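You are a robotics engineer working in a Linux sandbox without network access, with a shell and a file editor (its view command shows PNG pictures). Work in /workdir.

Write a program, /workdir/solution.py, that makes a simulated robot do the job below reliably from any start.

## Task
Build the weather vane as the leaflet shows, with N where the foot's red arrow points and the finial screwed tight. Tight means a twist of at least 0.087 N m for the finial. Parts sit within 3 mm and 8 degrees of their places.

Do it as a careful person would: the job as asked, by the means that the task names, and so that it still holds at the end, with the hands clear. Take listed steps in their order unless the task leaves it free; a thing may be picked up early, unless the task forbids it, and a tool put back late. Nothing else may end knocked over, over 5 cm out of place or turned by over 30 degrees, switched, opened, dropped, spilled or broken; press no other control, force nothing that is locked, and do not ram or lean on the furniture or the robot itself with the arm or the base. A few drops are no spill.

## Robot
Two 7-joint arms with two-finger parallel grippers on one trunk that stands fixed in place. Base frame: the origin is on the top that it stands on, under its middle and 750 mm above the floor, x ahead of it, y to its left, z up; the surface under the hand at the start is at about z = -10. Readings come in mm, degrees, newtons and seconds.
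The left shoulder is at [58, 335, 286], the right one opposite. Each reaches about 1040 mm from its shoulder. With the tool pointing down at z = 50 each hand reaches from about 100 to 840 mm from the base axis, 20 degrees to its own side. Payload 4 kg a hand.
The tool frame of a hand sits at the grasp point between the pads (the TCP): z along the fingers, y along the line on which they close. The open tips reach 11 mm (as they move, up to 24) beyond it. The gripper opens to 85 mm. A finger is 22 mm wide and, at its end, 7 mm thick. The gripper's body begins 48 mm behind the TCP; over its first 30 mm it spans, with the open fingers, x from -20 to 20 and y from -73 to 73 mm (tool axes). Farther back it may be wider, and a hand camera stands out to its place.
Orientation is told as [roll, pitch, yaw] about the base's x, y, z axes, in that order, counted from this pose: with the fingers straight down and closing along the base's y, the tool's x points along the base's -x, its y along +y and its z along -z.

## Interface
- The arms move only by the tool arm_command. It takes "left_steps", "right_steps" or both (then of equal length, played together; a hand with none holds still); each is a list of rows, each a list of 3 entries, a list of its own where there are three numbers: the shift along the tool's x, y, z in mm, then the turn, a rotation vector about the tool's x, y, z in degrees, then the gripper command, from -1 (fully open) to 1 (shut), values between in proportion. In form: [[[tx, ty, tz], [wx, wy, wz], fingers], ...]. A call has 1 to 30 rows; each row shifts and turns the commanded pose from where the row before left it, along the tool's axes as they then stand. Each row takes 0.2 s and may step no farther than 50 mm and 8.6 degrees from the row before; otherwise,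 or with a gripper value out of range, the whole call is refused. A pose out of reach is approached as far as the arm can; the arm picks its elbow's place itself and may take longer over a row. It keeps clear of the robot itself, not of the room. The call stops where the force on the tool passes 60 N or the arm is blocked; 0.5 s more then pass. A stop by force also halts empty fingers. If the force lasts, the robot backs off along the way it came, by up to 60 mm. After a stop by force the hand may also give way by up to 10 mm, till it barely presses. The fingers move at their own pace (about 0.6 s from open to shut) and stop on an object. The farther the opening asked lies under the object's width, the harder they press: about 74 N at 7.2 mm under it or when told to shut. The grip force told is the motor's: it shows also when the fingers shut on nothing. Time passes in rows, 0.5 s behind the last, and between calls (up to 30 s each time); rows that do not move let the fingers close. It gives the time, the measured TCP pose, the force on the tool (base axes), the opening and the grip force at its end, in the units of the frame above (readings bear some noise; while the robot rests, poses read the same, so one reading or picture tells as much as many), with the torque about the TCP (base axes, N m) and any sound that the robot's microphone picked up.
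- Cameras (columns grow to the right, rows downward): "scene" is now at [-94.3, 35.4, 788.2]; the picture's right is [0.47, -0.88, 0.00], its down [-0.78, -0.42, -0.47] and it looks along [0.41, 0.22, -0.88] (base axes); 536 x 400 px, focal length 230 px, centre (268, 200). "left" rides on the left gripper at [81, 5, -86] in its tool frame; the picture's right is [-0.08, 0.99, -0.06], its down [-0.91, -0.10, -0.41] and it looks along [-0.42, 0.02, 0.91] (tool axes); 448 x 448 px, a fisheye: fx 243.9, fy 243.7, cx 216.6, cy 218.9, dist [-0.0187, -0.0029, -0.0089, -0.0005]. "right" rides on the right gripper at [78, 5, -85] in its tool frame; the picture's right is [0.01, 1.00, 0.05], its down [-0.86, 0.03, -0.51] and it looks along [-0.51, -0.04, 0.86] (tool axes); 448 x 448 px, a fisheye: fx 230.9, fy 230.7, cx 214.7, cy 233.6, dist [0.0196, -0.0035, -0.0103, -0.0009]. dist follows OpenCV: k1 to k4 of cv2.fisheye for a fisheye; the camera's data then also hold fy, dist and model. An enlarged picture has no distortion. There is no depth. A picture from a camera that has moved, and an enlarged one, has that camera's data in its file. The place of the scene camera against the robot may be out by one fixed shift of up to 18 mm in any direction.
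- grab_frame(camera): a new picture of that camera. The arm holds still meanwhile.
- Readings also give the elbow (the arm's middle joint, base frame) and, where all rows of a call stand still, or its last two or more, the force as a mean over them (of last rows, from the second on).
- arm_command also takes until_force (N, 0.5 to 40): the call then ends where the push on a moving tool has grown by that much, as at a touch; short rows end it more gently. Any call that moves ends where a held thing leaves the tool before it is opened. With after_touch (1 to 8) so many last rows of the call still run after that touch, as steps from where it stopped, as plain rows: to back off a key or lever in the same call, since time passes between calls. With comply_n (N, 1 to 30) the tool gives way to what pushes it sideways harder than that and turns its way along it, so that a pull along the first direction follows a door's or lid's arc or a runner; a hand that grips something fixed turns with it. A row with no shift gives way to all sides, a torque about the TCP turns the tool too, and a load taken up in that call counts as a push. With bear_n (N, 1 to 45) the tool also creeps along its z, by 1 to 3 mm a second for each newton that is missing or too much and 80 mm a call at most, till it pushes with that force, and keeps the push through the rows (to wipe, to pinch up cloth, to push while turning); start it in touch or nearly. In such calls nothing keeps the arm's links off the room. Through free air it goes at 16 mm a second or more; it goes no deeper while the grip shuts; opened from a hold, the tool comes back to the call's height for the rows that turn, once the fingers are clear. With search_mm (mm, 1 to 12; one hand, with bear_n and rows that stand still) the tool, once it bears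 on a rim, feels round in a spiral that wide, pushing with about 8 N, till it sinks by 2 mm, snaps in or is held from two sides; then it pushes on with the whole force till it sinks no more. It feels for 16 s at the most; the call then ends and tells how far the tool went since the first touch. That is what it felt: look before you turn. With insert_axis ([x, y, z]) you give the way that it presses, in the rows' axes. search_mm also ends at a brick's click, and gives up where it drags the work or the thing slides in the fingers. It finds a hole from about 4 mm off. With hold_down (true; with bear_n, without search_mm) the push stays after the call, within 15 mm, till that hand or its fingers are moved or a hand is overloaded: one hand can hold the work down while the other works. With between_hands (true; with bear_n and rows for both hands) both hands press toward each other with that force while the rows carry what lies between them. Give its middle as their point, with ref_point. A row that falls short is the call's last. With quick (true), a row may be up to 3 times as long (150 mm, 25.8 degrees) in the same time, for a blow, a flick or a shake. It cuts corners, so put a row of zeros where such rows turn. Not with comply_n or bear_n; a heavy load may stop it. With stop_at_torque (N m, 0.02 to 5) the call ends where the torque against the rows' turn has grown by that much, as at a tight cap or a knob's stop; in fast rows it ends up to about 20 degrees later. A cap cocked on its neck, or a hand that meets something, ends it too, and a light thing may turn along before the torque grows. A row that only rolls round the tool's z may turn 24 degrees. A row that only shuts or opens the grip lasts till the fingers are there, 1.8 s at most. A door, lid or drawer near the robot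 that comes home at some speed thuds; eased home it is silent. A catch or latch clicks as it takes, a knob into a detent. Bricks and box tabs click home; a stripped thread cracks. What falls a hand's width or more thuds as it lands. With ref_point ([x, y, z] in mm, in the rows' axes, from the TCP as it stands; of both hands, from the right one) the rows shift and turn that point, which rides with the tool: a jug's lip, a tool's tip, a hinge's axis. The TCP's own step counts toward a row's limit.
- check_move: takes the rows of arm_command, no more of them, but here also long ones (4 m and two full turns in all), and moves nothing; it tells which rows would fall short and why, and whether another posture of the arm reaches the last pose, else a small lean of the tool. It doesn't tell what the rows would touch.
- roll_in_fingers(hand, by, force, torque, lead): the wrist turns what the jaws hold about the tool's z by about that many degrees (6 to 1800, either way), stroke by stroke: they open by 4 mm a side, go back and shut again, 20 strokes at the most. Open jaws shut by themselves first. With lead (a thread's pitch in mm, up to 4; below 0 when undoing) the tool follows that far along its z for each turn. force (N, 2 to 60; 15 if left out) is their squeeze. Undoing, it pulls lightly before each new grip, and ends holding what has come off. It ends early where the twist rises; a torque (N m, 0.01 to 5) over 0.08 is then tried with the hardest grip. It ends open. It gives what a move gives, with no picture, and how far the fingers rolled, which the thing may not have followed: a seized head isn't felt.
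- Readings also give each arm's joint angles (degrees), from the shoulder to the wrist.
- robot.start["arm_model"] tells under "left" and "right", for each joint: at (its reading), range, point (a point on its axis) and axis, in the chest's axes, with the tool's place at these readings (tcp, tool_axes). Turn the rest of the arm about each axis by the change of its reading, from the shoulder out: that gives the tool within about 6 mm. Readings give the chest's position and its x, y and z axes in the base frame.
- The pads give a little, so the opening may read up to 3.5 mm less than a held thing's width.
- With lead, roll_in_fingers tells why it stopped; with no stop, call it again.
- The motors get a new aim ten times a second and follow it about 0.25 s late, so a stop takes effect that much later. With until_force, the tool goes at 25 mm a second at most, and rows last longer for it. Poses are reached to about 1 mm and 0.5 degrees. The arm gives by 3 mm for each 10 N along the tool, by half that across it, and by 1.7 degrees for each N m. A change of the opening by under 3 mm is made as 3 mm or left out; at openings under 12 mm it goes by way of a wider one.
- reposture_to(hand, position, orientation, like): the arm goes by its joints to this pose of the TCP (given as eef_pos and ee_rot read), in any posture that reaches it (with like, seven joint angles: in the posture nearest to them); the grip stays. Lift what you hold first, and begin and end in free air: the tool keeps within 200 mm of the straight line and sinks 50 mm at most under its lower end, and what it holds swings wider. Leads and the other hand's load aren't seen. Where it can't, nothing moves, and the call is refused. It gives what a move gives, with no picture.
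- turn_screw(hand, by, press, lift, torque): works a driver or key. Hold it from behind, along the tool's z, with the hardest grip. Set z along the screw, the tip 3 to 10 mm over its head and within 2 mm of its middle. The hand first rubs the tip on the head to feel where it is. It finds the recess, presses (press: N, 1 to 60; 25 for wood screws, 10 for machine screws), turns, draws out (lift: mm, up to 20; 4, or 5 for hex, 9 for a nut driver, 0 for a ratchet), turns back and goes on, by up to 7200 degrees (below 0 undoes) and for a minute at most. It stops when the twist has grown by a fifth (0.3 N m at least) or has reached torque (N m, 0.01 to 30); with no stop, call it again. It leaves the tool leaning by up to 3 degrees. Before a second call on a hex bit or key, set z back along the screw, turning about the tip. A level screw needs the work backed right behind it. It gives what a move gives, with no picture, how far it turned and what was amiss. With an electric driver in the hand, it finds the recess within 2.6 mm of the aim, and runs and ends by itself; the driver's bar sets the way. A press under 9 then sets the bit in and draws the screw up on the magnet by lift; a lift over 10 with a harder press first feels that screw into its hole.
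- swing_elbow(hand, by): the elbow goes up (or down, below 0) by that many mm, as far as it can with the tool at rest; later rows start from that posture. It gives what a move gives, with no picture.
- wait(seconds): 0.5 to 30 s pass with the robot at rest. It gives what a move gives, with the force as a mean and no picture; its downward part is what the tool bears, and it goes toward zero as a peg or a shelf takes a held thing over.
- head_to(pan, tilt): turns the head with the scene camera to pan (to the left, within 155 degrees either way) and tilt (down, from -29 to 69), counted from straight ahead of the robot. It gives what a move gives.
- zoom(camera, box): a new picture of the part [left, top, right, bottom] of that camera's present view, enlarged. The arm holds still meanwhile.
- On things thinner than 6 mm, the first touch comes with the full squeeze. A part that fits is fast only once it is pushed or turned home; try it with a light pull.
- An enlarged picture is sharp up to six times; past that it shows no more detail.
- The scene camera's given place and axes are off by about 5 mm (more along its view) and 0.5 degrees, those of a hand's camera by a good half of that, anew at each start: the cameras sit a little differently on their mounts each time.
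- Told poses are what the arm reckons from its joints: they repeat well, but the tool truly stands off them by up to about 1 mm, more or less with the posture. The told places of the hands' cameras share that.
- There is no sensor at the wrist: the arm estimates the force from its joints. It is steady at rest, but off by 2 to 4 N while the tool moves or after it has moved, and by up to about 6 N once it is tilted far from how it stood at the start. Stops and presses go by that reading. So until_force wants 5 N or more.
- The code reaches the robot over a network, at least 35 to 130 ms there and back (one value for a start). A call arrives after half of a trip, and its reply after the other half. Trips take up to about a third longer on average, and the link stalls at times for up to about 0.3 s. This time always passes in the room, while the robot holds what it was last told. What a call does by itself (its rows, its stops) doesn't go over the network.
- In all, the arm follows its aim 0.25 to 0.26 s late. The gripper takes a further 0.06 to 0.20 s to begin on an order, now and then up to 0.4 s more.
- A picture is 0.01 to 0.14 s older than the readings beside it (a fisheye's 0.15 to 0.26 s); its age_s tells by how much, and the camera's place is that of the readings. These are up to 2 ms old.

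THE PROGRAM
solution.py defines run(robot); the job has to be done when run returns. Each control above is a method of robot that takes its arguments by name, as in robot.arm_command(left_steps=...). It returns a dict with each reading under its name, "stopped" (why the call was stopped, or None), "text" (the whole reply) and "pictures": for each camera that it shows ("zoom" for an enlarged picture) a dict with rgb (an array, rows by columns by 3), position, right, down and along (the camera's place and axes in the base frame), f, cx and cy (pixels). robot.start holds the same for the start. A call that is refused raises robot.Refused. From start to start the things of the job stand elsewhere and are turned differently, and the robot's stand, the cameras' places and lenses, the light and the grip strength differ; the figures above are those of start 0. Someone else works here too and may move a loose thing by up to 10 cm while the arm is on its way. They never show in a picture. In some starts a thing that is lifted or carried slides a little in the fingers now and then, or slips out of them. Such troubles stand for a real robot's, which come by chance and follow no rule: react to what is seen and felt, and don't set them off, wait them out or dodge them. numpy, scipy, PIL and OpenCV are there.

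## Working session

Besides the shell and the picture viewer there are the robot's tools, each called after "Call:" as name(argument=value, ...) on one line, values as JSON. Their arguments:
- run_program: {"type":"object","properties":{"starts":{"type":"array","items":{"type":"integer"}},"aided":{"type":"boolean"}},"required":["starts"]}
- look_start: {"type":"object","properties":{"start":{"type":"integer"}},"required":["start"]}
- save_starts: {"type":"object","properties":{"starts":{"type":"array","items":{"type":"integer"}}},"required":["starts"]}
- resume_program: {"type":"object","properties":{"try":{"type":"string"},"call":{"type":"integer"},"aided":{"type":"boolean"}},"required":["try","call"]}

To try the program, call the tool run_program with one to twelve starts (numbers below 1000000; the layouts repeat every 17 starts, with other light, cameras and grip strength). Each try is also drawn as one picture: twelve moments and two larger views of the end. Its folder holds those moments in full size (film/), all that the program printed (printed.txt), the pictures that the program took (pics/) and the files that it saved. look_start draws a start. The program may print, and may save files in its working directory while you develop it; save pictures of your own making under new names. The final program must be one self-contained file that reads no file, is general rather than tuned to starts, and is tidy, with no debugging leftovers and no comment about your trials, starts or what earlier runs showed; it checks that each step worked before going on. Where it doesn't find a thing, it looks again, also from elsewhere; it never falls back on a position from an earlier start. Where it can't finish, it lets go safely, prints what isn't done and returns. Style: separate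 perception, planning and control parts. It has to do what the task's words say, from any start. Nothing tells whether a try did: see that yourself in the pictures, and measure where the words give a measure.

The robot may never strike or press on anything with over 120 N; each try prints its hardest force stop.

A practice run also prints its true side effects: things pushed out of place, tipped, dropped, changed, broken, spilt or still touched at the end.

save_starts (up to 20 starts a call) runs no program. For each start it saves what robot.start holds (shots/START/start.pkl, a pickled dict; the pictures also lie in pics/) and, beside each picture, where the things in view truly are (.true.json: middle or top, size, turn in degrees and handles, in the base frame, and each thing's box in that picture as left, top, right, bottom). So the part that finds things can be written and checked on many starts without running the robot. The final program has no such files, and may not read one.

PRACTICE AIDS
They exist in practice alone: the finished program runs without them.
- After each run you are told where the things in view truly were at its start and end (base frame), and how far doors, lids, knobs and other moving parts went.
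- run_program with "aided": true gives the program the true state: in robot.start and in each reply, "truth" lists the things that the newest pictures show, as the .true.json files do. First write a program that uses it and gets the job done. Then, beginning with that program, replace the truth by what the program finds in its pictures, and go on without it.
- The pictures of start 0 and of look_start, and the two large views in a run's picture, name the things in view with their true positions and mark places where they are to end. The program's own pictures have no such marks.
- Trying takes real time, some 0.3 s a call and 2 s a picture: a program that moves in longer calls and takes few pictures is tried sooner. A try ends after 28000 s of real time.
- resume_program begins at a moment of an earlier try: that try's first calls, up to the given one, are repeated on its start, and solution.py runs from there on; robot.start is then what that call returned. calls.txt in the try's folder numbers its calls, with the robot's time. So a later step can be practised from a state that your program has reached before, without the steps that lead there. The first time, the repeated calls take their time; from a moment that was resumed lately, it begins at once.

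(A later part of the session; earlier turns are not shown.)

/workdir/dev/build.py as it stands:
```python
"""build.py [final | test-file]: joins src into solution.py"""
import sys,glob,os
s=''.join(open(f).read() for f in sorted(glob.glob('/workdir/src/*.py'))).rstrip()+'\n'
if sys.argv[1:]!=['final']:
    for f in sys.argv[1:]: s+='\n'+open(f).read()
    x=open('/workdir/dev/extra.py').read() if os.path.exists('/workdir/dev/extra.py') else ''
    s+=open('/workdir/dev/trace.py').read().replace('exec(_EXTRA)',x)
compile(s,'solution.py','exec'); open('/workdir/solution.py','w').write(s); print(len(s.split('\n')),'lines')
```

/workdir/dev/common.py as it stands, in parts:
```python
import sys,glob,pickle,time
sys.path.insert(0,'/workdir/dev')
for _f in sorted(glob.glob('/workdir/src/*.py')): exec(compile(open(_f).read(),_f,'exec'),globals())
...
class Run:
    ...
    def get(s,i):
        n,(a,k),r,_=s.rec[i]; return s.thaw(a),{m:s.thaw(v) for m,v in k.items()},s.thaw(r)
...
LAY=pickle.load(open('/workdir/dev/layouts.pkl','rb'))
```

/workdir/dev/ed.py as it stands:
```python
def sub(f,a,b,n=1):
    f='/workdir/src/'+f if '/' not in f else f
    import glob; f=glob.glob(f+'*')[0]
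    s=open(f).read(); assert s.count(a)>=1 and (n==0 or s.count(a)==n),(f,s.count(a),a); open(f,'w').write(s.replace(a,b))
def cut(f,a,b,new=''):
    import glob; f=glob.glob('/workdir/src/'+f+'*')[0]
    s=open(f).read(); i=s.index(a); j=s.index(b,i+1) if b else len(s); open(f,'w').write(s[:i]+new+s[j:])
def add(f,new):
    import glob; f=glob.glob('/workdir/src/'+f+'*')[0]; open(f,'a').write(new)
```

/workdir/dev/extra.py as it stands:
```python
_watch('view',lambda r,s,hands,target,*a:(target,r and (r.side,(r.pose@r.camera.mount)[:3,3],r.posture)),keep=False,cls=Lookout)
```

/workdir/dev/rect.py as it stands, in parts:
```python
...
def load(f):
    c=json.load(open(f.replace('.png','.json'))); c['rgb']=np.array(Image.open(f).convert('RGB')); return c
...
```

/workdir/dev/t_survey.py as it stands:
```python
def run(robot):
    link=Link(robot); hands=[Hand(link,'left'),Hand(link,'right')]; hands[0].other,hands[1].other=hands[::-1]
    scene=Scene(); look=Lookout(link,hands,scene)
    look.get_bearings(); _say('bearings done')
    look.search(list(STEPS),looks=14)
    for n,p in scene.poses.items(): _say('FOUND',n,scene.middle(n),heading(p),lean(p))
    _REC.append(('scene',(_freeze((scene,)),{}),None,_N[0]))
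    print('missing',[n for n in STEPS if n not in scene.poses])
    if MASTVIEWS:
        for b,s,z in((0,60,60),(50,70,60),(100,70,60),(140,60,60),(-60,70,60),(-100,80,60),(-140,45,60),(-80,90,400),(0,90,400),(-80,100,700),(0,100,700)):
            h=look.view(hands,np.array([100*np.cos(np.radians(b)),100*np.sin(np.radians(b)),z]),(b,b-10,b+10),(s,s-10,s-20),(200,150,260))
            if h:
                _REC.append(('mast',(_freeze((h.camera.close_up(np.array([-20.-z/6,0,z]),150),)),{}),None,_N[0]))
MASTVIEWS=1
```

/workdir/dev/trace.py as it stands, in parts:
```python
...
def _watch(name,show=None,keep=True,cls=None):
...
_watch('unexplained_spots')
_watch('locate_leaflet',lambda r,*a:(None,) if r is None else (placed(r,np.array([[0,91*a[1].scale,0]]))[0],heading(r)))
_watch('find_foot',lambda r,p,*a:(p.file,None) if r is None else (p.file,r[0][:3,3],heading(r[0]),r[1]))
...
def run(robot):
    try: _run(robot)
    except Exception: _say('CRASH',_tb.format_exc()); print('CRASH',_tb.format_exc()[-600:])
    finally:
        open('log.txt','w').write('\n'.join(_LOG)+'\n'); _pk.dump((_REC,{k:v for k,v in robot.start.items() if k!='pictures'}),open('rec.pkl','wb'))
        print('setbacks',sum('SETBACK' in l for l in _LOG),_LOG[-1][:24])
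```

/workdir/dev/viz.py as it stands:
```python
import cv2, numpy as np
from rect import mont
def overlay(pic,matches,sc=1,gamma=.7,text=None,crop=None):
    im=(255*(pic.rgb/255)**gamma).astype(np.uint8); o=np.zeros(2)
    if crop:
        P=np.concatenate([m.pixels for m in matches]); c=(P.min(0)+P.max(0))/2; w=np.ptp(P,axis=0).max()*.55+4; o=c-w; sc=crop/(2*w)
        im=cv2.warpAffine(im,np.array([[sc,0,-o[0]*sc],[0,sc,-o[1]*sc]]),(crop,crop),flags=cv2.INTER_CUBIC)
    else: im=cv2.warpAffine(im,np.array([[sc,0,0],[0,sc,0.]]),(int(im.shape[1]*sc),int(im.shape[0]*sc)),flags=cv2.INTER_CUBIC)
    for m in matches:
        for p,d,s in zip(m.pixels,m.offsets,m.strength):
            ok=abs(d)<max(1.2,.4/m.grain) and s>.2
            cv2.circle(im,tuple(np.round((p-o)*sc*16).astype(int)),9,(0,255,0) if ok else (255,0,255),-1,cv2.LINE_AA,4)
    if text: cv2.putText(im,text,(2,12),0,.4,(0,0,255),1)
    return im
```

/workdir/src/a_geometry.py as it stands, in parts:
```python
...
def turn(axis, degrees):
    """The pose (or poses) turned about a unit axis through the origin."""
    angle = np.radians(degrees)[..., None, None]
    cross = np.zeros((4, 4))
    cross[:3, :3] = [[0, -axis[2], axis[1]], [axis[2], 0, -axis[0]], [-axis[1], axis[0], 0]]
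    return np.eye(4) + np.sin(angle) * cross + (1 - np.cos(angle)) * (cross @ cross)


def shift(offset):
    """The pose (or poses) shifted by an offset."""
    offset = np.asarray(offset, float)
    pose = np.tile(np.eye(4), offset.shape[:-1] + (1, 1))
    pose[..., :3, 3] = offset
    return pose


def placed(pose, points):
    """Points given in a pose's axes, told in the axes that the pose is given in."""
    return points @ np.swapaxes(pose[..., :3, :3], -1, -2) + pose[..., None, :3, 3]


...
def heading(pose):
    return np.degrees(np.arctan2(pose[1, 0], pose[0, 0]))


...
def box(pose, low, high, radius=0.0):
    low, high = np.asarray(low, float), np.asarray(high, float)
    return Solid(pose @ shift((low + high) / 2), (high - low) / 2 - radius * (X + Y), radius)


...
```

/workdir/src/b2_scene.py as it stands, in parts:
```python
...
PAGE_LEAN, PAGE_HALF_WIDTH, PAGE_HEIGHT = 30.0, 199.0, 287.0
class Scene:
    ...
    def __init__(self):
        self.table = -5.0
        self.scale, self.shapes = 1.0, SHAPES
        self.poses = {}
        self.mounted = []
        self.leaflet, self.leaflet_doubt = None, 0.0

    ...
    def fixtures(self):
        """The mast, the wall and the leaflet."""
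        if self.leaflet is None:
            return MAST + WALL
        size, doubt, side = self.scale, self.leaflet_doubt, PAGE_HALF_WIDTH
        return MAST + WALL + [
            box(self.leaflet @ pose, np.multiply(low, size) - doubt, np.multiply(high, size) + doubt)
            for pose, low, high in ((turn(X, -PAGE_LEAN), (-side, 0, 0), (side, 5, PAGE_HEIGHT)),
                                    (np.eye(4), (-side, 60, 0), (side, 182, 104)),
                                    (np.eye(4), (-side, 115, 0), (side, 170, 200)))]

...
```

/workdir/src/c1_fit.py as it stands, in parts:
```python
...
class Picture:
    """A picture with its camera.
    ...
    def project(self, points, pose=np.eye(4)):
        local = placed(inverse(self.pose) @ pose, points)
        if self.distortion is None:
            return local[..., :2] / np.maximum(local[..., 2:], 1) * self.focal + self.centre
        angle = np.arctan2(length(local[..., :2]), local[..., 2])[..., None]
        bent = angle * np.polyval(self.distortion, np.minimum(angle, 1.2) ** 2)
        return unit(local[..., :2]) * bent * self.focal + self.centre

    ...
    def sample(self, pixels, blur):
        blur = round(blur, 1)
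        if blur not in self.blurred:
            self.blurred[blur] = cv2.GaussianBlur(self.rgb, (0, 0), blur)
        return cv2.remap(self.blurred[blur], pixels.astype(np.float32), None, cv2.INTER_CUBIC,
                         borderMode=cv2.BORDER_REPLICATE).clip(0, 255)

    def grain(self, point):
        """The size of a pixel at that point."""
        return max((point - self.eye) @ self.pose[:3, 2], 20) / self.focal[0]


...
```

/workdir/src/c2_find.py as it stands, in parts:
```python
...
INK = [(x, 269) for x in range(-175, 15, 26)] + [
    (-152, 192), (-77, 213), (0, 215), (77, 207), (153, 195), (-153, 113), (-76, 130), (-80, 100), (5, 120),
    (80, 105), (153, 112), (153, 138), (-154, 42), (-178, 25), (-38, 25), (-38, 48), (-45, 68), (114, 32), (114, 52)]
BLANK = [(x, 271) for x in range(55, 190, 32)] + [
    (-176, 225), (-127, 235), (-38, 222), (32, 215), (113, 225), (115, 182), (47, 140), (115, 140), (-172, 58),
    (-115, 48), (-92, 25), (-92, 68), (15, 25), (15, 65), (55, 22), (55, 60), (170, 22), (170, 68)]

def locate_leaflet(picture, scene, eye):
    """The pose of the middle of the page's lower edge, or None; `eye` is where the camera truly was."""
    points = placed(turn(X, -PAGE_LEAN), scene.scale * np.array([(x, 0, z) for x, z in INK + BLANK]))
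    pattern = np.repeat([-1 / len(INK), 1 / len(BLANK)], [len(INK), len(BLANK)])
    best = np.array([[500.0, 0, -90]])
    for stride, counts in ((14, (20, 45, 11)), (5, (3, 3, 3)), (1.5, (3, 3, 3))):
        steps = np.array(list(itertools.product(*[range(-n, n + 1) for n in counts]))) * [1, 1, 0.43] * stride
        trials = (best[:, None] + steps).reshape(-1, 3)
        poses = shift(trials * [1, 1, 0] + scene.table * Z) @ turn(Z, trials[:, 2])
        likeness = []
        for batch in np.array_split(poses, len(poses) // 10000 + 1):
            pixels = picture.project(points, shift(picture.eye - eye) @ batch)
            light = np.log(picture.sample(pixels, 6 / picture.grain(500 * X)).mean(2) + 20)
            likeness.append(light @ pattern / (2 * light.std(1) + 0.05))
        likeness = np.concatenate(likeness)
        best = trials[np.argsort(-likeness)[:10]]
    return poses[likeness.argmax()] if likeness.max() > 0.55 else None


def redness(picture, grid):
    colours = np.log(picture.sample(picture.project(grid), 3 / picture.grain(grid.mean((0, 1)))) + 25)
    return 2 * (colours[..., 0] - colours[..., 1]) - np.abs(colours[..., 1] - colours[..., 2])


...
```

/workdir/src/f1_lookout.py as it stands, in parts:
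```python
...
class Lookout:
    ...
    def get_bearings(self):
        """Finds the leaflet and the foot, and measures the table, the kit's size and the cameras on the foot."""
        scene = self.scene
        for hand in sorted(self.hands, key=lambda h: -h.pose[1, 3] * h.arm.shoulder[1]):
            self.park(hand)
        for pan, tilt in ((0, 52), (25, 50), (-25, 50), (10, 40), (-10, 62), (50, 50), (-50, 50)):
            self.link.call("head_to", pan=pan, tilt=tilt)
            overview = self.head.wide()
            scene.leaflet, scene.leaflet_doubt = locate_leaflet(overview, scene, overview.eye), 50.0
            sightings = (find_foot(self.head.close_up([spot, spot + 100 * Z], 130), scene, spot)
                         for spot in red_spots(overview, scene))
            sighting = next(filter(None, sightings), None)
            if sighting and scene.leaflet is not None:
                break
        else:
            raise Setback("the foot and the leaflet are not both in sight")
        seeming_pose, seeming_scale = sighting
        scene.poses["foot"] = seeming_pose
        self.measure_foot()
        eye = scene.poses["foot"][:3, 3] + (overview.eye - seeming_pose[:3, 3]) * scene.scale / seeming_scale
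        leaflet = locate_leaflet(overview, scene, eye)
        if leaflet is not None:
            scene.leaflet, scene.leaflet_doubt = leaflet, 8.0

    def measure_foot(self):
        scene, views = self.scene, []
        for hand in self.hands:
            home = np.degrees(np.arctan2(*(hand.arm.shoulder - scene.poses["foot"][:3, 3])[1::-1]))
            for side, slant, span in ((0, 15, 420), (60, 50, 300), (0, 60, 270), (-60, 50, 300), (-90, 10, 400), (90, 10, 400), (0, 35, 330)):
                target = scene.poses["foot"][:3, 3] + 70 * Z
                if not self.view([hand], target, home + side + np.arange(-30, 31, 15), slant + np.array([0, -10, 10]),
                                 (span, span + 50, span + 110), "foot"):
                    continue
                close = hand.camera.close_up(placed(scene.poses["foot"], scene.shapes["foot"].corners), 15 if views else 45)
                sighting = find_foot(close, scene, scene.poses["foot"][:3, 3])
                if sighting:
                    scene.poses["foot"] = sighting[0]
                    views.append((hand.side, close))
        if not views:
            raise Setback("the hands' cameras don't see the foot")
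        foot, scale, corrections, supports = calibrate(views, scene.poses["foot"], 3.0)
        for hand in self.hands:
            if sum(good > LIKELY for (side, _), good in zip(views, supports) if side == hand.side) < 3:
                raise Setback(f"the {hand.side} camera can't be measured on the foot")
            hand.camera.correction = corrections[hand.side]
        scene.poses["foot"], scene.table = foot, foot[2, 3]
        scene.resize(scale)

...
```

View /tmp/m.png

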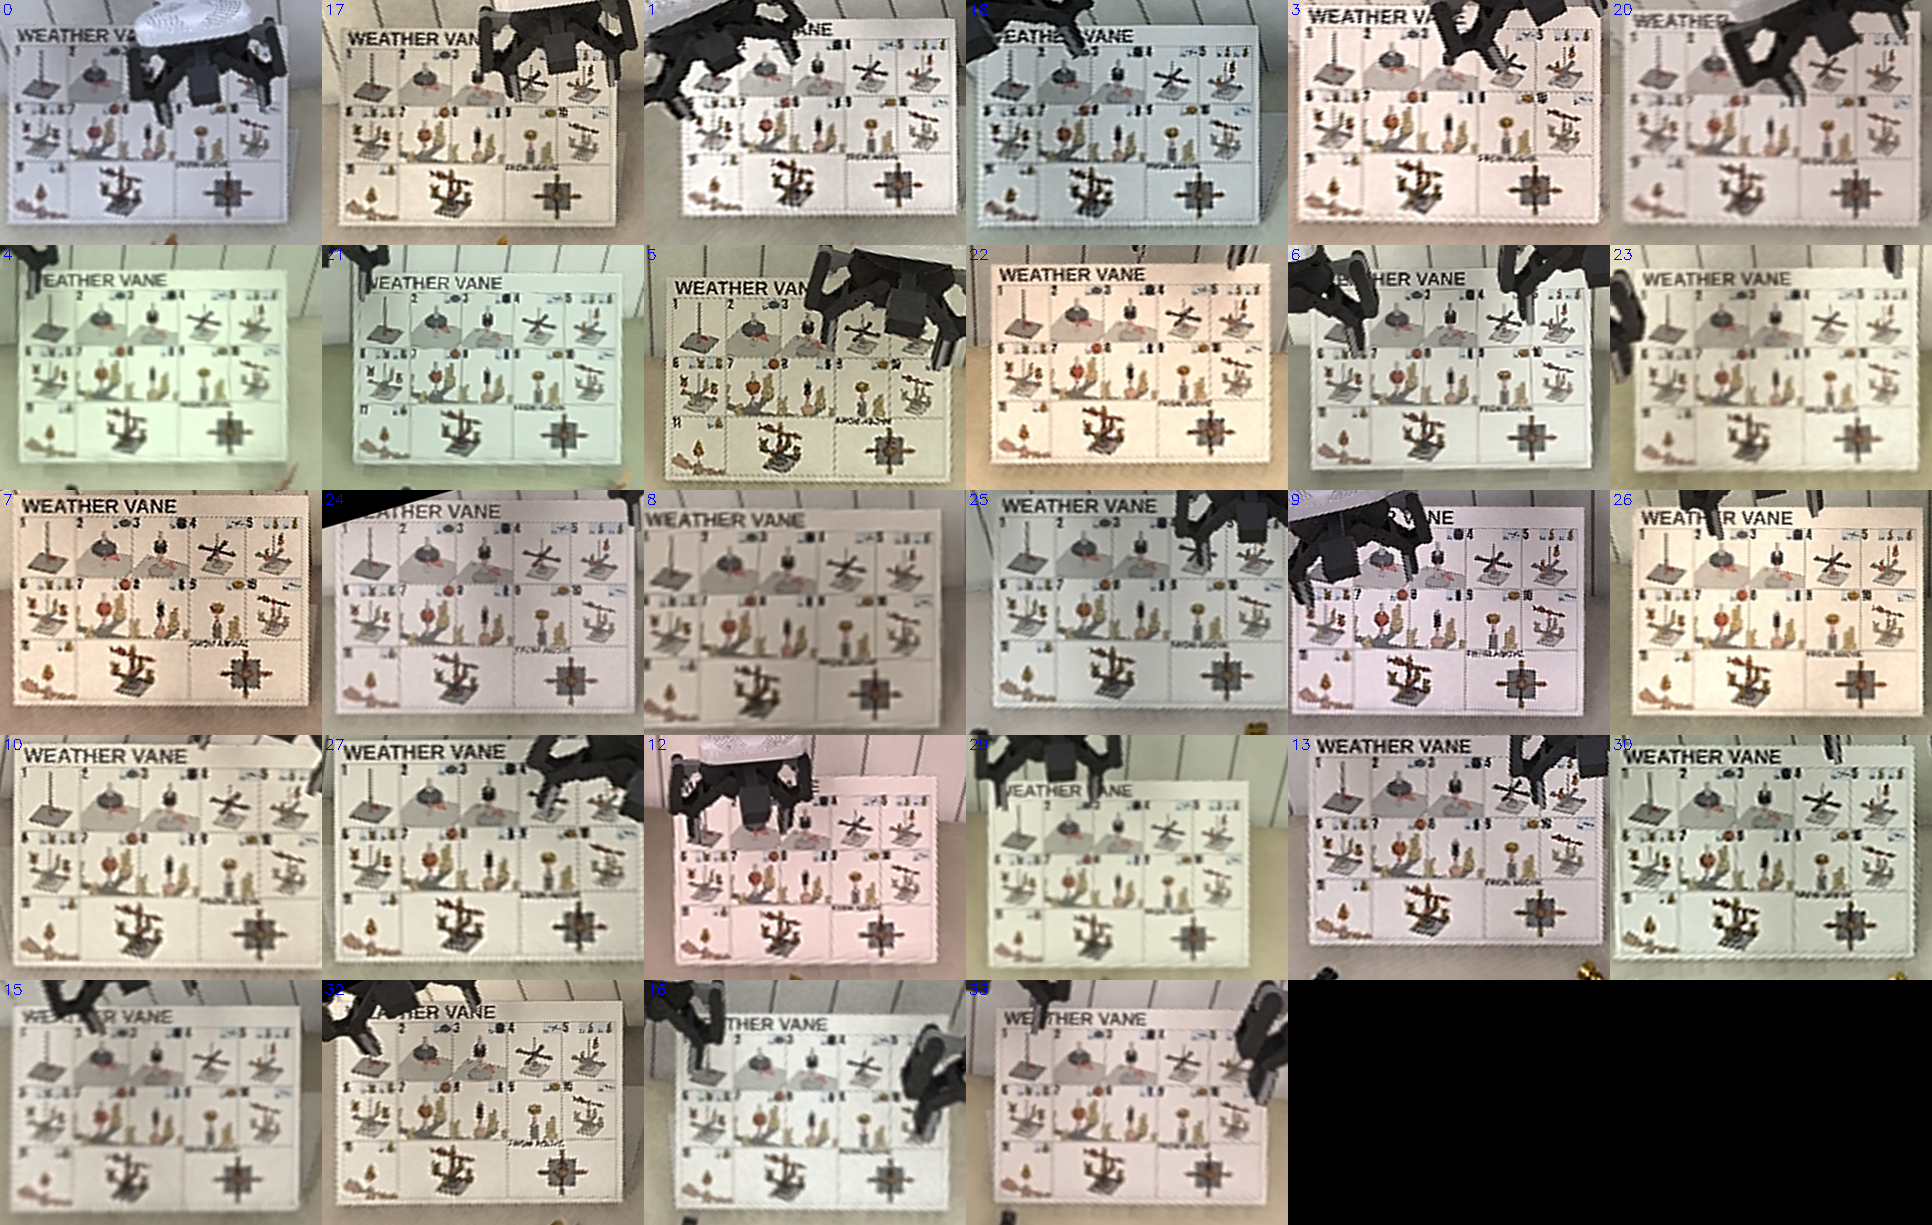

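```bash
cd /workdir && python3 - <<'E'
import sys; sys.path.insert(0,'/workdir/dev')
from ed import *
cut('c2','def locate_leaflet','def redness','''def locate_leaflet(picture, table, eye, doubt):
    """The leaflet as a picture taken from this eye shows it, or None."""
    points = placed(turn(X, -PAGE_LEAN), np.array([(x, 0, z) for x, z in INK + BLANK]))
    pattern = np.repeat([-1 / len(INK), 1 / len(BLANK)], [len(INK), len(BLANK)])
    best = np.array([[500, 0, -90, 1.05]])
    for stride, counts in ((14, (20, 45, 11, 2)), (5, (3, 3, 3, 3)), (1.5, (3, 3, 3, 3))):
        steps = np.array(list(itertools.product(*[range(-n, n + 1) for n in counts]))) * [1, 1, 0.43, 0.003] * stride
        trials = (best[:, None] + steps).reshape(-1, 4)
        likeness = []
        for batch in np.array_split(trials, len(trials) // 10000 + 1):
            poses = shift(batch[:, :3] * [1, 1, 0] + table * Z + picture.eye - eye) @ turn(Z, batch[:, 2])
            pixels = picture.project(points * batch[:, 3, None, None], poses)
            light = np.log(picture.sample(pixels, 6 / picture.grain(500 * X)).mean(2) + 20)
            likeness.append(light @ pattern / (2 * light.std(1) + 0.05))
        likeness = np.concatenate(likeness)
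        best = trials[np.argsort(-likeness)[:10]]
    x, y, yaw, size = best[0]
    return Leaflet(shift((x, y, table)) @ turn(Z, yaw), size, doubt) if likeness.max() > 0.58 else None


''')
sub('b2','self.leaflet, self.leaflet_doubt = None, 0.0','self.leaflet = None')
sub('b2','''        size, doubt, side = self.scale, self.leaflet_doubt, PAGE_HALF_WIDTH''','''        (stand, size, doubt), side = self.leaflet, PAGE_HALF_WIDTH''')
sub('b2','box(self.leaflet @ pose','box(stand @ pose')
sub('b2','287.0\n','287.0\n\nLeaflet = namedtuple("Leaflet", "pose size doubt")   # the pose is that of the middle of the page\'s lower edge\n')
sub('f1','scene.leaflet, scene.leaflet_doubt = locate_leaflet(overview, scene, overview.eye), 50.0','scene.leaflet = locate_leaflet(overview, scene.table, overview.eye, doubt=45)')
cut('f1','        leaflet = locate_leaflet(overview, scene, eye)','\n    def measure_foot','        scene.leaflet = locate_leaflet(overview, scene.table, eye, doubt=10) or scene.leaflet\n')
sub('/workdir/dev/trace.py',"(placed(r,np.array([[0,91*a[1].scale,0]]))[0],heading(r))","(placed(r.pose,np.array([[0,91*r.size,0]]))[0],heading(r.pose),398*r.size)")
sub('/workdir/dev/trace.py',"_tb.format_exc()[-600:]","_tb.format_exc()[-400:]")
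E
cat > /tmp/t.py <<'E'
import sys; sys.path.insert(0,'/workdir/dev')
from common import *
for k in range(17):
    L=LAY[k]; print(k,np.array([L['fish vane']['size'][0]/222,L['compass cross']['size'][0]/198,L['north letter']['size'][2]/56,L['rain cone']['size'][0]/52,L['long sleeve']['size'][2]/40,L['finial']['size'][2]/42]),L['fish vane']['foot_top_z'][0])
for s in (2,4,7,10,12,22,24,27,29,30,33):
    pic=Picture(pickle.load(open(f'shots/{s}/start.pkl','rb'))['pictures']['scene']); t0=time.time(); r=locate_leaflet(pic,-5,pic.eye,0); t=LAY[s%17].get('leaflet')
    print(s,round(time.time()-t0,1),r and t and (placed(r.pose,np.array([[0,91*r.size,0]]))[0]-t['centre'],heading(r.pose)-t['yaw'],r.size*398-t['size'][0]))
E
python3 /tmp/t.py; python3 dev/build.py dev/t_survey.py
```

```text
0 [1.05 1.05 1.05 1.04 1.05 1.05] -10.0
1 [1.06 1.06 1.05 1.06 1.05 1.07] -5.0
2 [0.98 0.98 0.98 0.98 0.97 0.98] -9.0
3 [1.   1.01 1.   1.   1.   1.  ] -6.0
4 [1.06 1.07 1.07 1.06 1.07 1.07] -6.0
5 [1.07 1.07 1.07 1.08 1.07 1.07] -10.0
6 [1.06 1.06 1.05 1.06 1.05 1.07] -10.0
7 [1.03 1.03 1.04 1.04 1.02 1.02] -6.0
8 [1.06 1.06 1.05 1.06 1.05 1.07] -9.0
9 [0.98 0.98 0.98 0.98 0.97 0.98] -7.0
10 [0.98 0.98 0.98 0.98 0.97 0.98] -8.0
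11 [1.06 1.06 1.05 1.06 1.05 1.05] -2.0
12 [1.06 1.06 1.05 1.06 1.05 1.05] -10.0
13 [1.04 1.04 1.04 1.04 1.05 1.05] -5.0
14 [1.04 1.04 1.04 1.04 1.05 1.05] -9.0
15 [1.04 1.04 1.04 1.04 1.05 1.05] 0.0
16 [1.02 1.03 1.02 1.02 1.02 1.02] -4.0
2 2.0 None
4 1.9 (array([  30.62,    8.22, -127.  ]), np.float64(0.9249999999999972), np.float64(10.109000000000037))
7 2.0 (array([  24.43,   -3.1 , -137.  ]), np.float64(-0.7299999999999898), np.float64(20.107999999999947))
10 1.9 (array([   7.22,   -9.52, -133.  ]), np.float64(-0.3649999999999949), np.float64(8.407000000000039))
12 1.8 (array([   2.94,    4.31, -119.  ]), np.float64(2.194999999999993), np.float64(6.601999999999975))
22 1.7 (array([  24.6 ,    0.62, -129.  ]), np.float64(0.5549999999999926), np.float64(6.631000000000029))
24 1.8 (array([  14.04,   -1.24, -137.  ]), np.float64(-0.9449999999999932), np.float64(7.571000000000083))
27 1.7 None
29 1.7 (array([  -1.5 ,   15.81, -119.  ]), np.float64(0.4749999999999943), np.float64(-0.561999999999955))
30 1.7 (array([  23.95,   17.5 , -138.  ]), np.float64(1.1850000000000023), np.float64(5.376999999999953))
33 1.7 (array([  24.15,   -0.07, -126.  ]), np.float64(3.0600000000000023), np.float64(0.020000000000038654))
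1287 lines
```

Call:
run_program(starts=[8])

```text
start 8: the program ran to its end; ended at 17 s after 7 calls; force stops 0; side effects: none; picture: runs/010_start8/film.png
truly, at the start (base frame, mm): rain cone middle [20.0, 672.0, 2.0], turned -152.0 degrees; short sleeve middle [267.0, 641.0, 3.0], turned -19.0 degrees; compass cross middle [375.0, 463.0, 5.0], turned -14.0 degrees; copper ball middle [370.0, 733.0, 7.0], turned -163.0 degrees; long sleeve middle [213.0, 619.0, 12.0], turned -132.0 degrees; bearing ring middle [233.0, 526.0, -4.0], turned 2.0 degrees; fish vane middle [265.0, -207.0, 15.0], turned 117.0 degrees; north letter middle [97.0, 248.0, 21.0], turned 111.0 degrees; east letter middle [85.0, -14.0, 21.0], turned 34.0 degrees; south letter middle [419.0, 41.0, 21.0], turned -88.0 degrees; west letter middle [42.0, 165.0, 21.0], turned 40.0 degrees; finial middle [333.0, 101.0, 2.0], turned 131.0 degrees; leaflet middle [603.0, 205.0, 132.0], turned -94.0 degrees
truly, at the end (base frame, mm): rain cone middle [20.0, 672.0, 2.0], turned -152.0 degrees; short sleeve middle [267.0, 641.0, 3.0], turned -19.0 degrees; compass cross middle [375.0, 463.0, 5.0], turned -14.0 degrees; copper ball middle [370.0, 733.0, 7.0], turned -163.0 degrees; long sleeve middle [213.0, 619.0, 12.0], turned -132.0 degrees; bearing ring middle [233.0, 526.0, -4.0], turned 2.0 degrees; fish vane middle [265.0, -207.0, 15.0], turned 117.0 degrees; north letter middle [97.0, 248.0, 21.0], turned 111.0 degrees; east letter middle [85.0, -14.0, 21.0], turned 34.0 degrees; south letter middle [419.0, 41.0, 21.0], turned -88.0 degrees; west letter middle [42.0, 165.0, 21.0], turned 40.0 degrees; finial middle [333.0, 101.0, 2.0], turned 131.0 degrees
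CRASH te_leaflet(overview, scene.table, overview.eye, doubt=45)
                    ~~~~~~~~~~~~~~^^^^^^^^^^^^^^^^^^^^^^^^^^^^^^^^^^^^^^^^^^^^^^^
  File "solution.py", line 1267, in g
    if show: _say(f'{name}#{len(_REC)-1} {_tm.time()-t:.1f}s',*show(r,*a,**k))
                                                               ~~~~^^^^^^^^^^
TypeError: <lambda>() got an unexpected keyword argument 'doubt'

setbacks 0 [7 t17 r13] CRASH Traceb
```

```bash
cd /workdir && python3 - <<'E'
import sys; sys.path.insert(0,'/workdir/dev')
from ed import *
sub('/workdir/dev/trace.py',"_watch('locate_leaflet',lambda r,*a:","_watch('locate_leaflet',lambda r,*a,**k:")
sub('c2','((14, (20, 45, 11, 2)), (5, (3, 3, 3, 3)), (1.5, (3, 3, 3, 3)))','((14, (20, 45, 11, 2)), (5, (2, 2, 2, 2)), (1.5, (2, 2, 2, 2)))')
sub('c2','np.argsort(-likeness)[:10]','np.argsort(-likeness)[:100]')
sub('c2','''            light = np.log(picture.sample(pixels, 6 / picture.grain(500 * X)).mean(2) + 20)
''','''            light = cv2.remap(relief, pixels.astype(np.float32), None, cv2.INTER_LINEAR)
''')
sub('c2','''    best = np.array([[500''','''    grey = np.log(picture.rgb.mean(2) + 20)
    fine, coarse = (cv2.GaussianBlur(grey, (0, 0), blur / picture.grain(500 * X)) for blur in (6, 30))
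    relief = np.clip(fine - coarse, -0.25, 0.15)
    best = np.array([[500''')
E
sed -i 's/^for k in range(17)/for k in range(0)/; s/for s in (2,4.*/for s in range(34):/' /tmp/t.py; sed -i 's/^    x, y, yaw, size = best\[0\]/&; print(likeness.max().round(2),end=" ")/' src/c2_find.py; python3 /tmp/t.py | cut -c1-100;  sed -i 's/; print(likeness.*//' src/c2_find.py
```

```text
0.66 0 1.3 (array([   8.42,   17.  , -125.  ]), np.float64(-1.769999999999996), np.float64(14.466999
0.78 1 1.3 (array([   5.74,  -27.5 , -133.  ]), np.float64(-1.3100000000000023), np.float64(5.257999
0.84 2 1.2 None
0.78 3 1.2 (array([  25.51,   -1.09, -135.  ]), np.float64(-1.2349999999999852), np.float64(-8.92099
0.8 4 1.2 (array([  33.4 ,    7.59, -127.  ]), np.float64(1.1400000000000006), np.float64(4.73599999
0.72 5 1.2 (array([  -5.81,    0.58, -129.  ]), np.float64(0.769999999999996), np.float64(0.66099999
0.69 6 1.3 (array([  13.35,   -6.91, -130.  ]), np.float64(-0.6849999999999881), np.float64(10.40700
0.87 7 1.3 (array([  31.42,    8.67, -137.  ]), np.float64(0.13000000000000966), np.float64(6.376999
0.76 8 1.3 (array([  -3.51,   23.08, -137.  ]), np.float64(1.8499999999999943), np.float64(10.302000
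0.76 9 1.4 (array([   9.61,    4.96, -127.  ]), np.float64(-0.35999999999999943), np.float64(8.31800
0.84 10 1.4 (array([   8.1 ,   -8.44, -133.  ]), np.float64(0.06500000000000483), np.float64(1.84000
0.77 11 1.3 None
0.8 12 1.4 (array([   3.73,    5.54, -119.  ]), np.float64(1.980000000000004), np.float64(3.61700000
0.81 13 1.4 (array([  35.33,  -16.72, -138.  ]), np.float64(-0.5349999999999824), np.float64(22.6900
0.85 14 1.4 None
0.77 15 1.3 (array([   6.58,    2.13, -137.  ]), np.float64(-1.5049999999999955), np.float64(14.8250
0.81 16 1.3 (array([   8.34,   -7.68, -126.  ]), np.float64(-0.5949999999999989), np.float64(7.18400
0.73 17 1.4 (array([  11.74,   10.33, -125.  ]), np.float64(0.3800000000000239), np.float64(0.139000
0.83 18 1.4 (array([  26.96,    6.98, -133.  ]), np.float64(1.2700000000000102), np.float64(4.660999
0.85 19 1.4 None
0.73 20 1.4 (array([   2.41,   -8.16, -135.  ]), np.float64(-0.8050000000000068), np.float64(0.03400
0.81 21 1.4 (array([  23.97,  -14.62, -127.  ]), np.float64(-1.440000000000012), np.float64(3.542000
0.87 22 1.3 (array([  26.24,   -2.31, -129.  ]), np.float64(0.3399999999999892), np.float64(-2.32399
0.83 23 1.3 (array([  10.08,   -6.86, -130.  ]), np.float64(0.6049999999999898), np.float64(2.646000
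0.81 24 1.3 (array([  18.6 ,    2.51, -137.  ]), np.float64(0.5599999999999881), np.float64(0.407000
0.76 25 1.4 (array([  27.41,  -16.93, -137.  ]), np.float64(0.13000000000000966), np.float64(1.94400
0.79 26 1.4 (array([   5.86,  -10.77, -127.  ]), np.float64(0.07000000000000739), np.float64(1.15399
0.79 27 1.4 (array([  15.88,   -1.97, -133.  ]), np.float64(2.0), np.float64(1.8400000000000318))
0.74 28 1.3 None
0.76 29 1.3 (array([   1.31,   14.8 , -119.  ]), np.float64(1.335000000000008), np.float64(-6.531999
0.85 30 1.3 (array([  23.12,   14.23, -138.  ]), np.float64(0.539999999999992), np.float64(-4.174999
0.8 31 1.3 None
0.84 32 1.4 (array([  23.88,    1.56, -137.  ]), np.float64(0.8600000000000136), np.float64(11.84000
0.78 33 1.4 (array([  20.58,   -5.25, -126.  ]), np.float64(-0.5949999999999989), np.float64(5.99000
```

```bash
cd /workdir && sed -i 's/likeness.max() > 0.58/likeness.max() > 0.66/' src/c2_find.py && python3 dev/build.py dev/t_survey.py
```

```text
1290 lines
```

Call:
run_program(starts=[8])

```text
start 8: the program crashed; ended at 339 s after 171 calls; force stops 0; side effects: none; picture: runs/011_start8/film.png
truly, at the start (base frame, mm): rain cone middle [20.0, 672.0, 2.0], turned -152.0 degrees; short sleeve middle [267.0, 641.0, 3.0], turned -19.0 degrees; compass cross middle [375.0, 463.0, 5.0], turned -14.0 degrees; copper ball middle [370.0, 733.0, 7.0], turned -163.0 degrees; long sleeve middle [213.0, 619.0, 12.0], turned -132.0 degrees; bearing ring middle [233.0, 526.0, -4.0], turned 2.0 degrees; fish vane middle [265.0, -207.0, 15.0], turned 117.0 degrees; north letter middle [97.0, 248.0, 21.0], turned 111.0 degrees; east letter middle [85.0, -14.0, 21.0], turned 34.0 degrees; south letter middle [419.0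, 41.0, 21.0], turned -88.0 degrees; west letter middle [42.0, 165.0, 21.0], turned 40.0 degrees; finial middle [333.0, 101.0, 2.0], turned 131.0 degrees; leaflet middle [603.0, 205.0, 132.0], turned -94.0 degrees
truly, at the end (base frame, mm): rain cone middle [20.0, 672.0, 2.0], turned -152.0 degrees; short sleeve middle [267.0, 641.0, 3.0], turned -19.0 degrees; compass cross middle [375.0, 463.0, 5.0], turned -14.0 degrees; copper ball middle [370.0, 733.0, 7.0], turned -163.0 degrees; long sleeve middle [213.0, 619.0, 12.0], turned -132.0 degrees; bearing ring middle [233.0, 526.0, -4.0], turned 2.0 degrees; fish vane middle [265.0, -207.0, 15.0], turned 117.0 degrees; north letter middle [97.0, 248.0, 21.0], turned 111.0 degrees; east letter middle [85.0, -14.0, 21.0], turned 34.0 degrees; south letter middle [419.0, 41.0, 21.0], turned -88.0 degrees; west letter middle [42.0, 165.0, 21.0], turned 40.0 degrees; finial middle [333.0, 101.0, 2.0], turned 131.0 degrees
missing ['S', 'N', 'W', 'E', 'bearing ring', 'fish vane', 'finial']
Traceback (most recent call last):
  File "solution.py", line 1288, in run
    open('log.txt','w').write('\n'.join(_LOG)+'\n'); _pk.dump((_REC,{k:v for k,v in robot.start.items() if k!='pictures'}),open('rec.pkl','wb'))
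                                                     ~~~~~~~~^^^^^^^^^^^^^^^^^^^^^^^^^^^^^^^^^^^^^^^^^^^^^^^^^^^^^^^^^^^^^^^^^^^^^^^^^^^^^^^^^^^
_pickle.PicklingError: Can't pickle <class '<run_path>.Leaflet'>: import of module '<run_path>' failed
```

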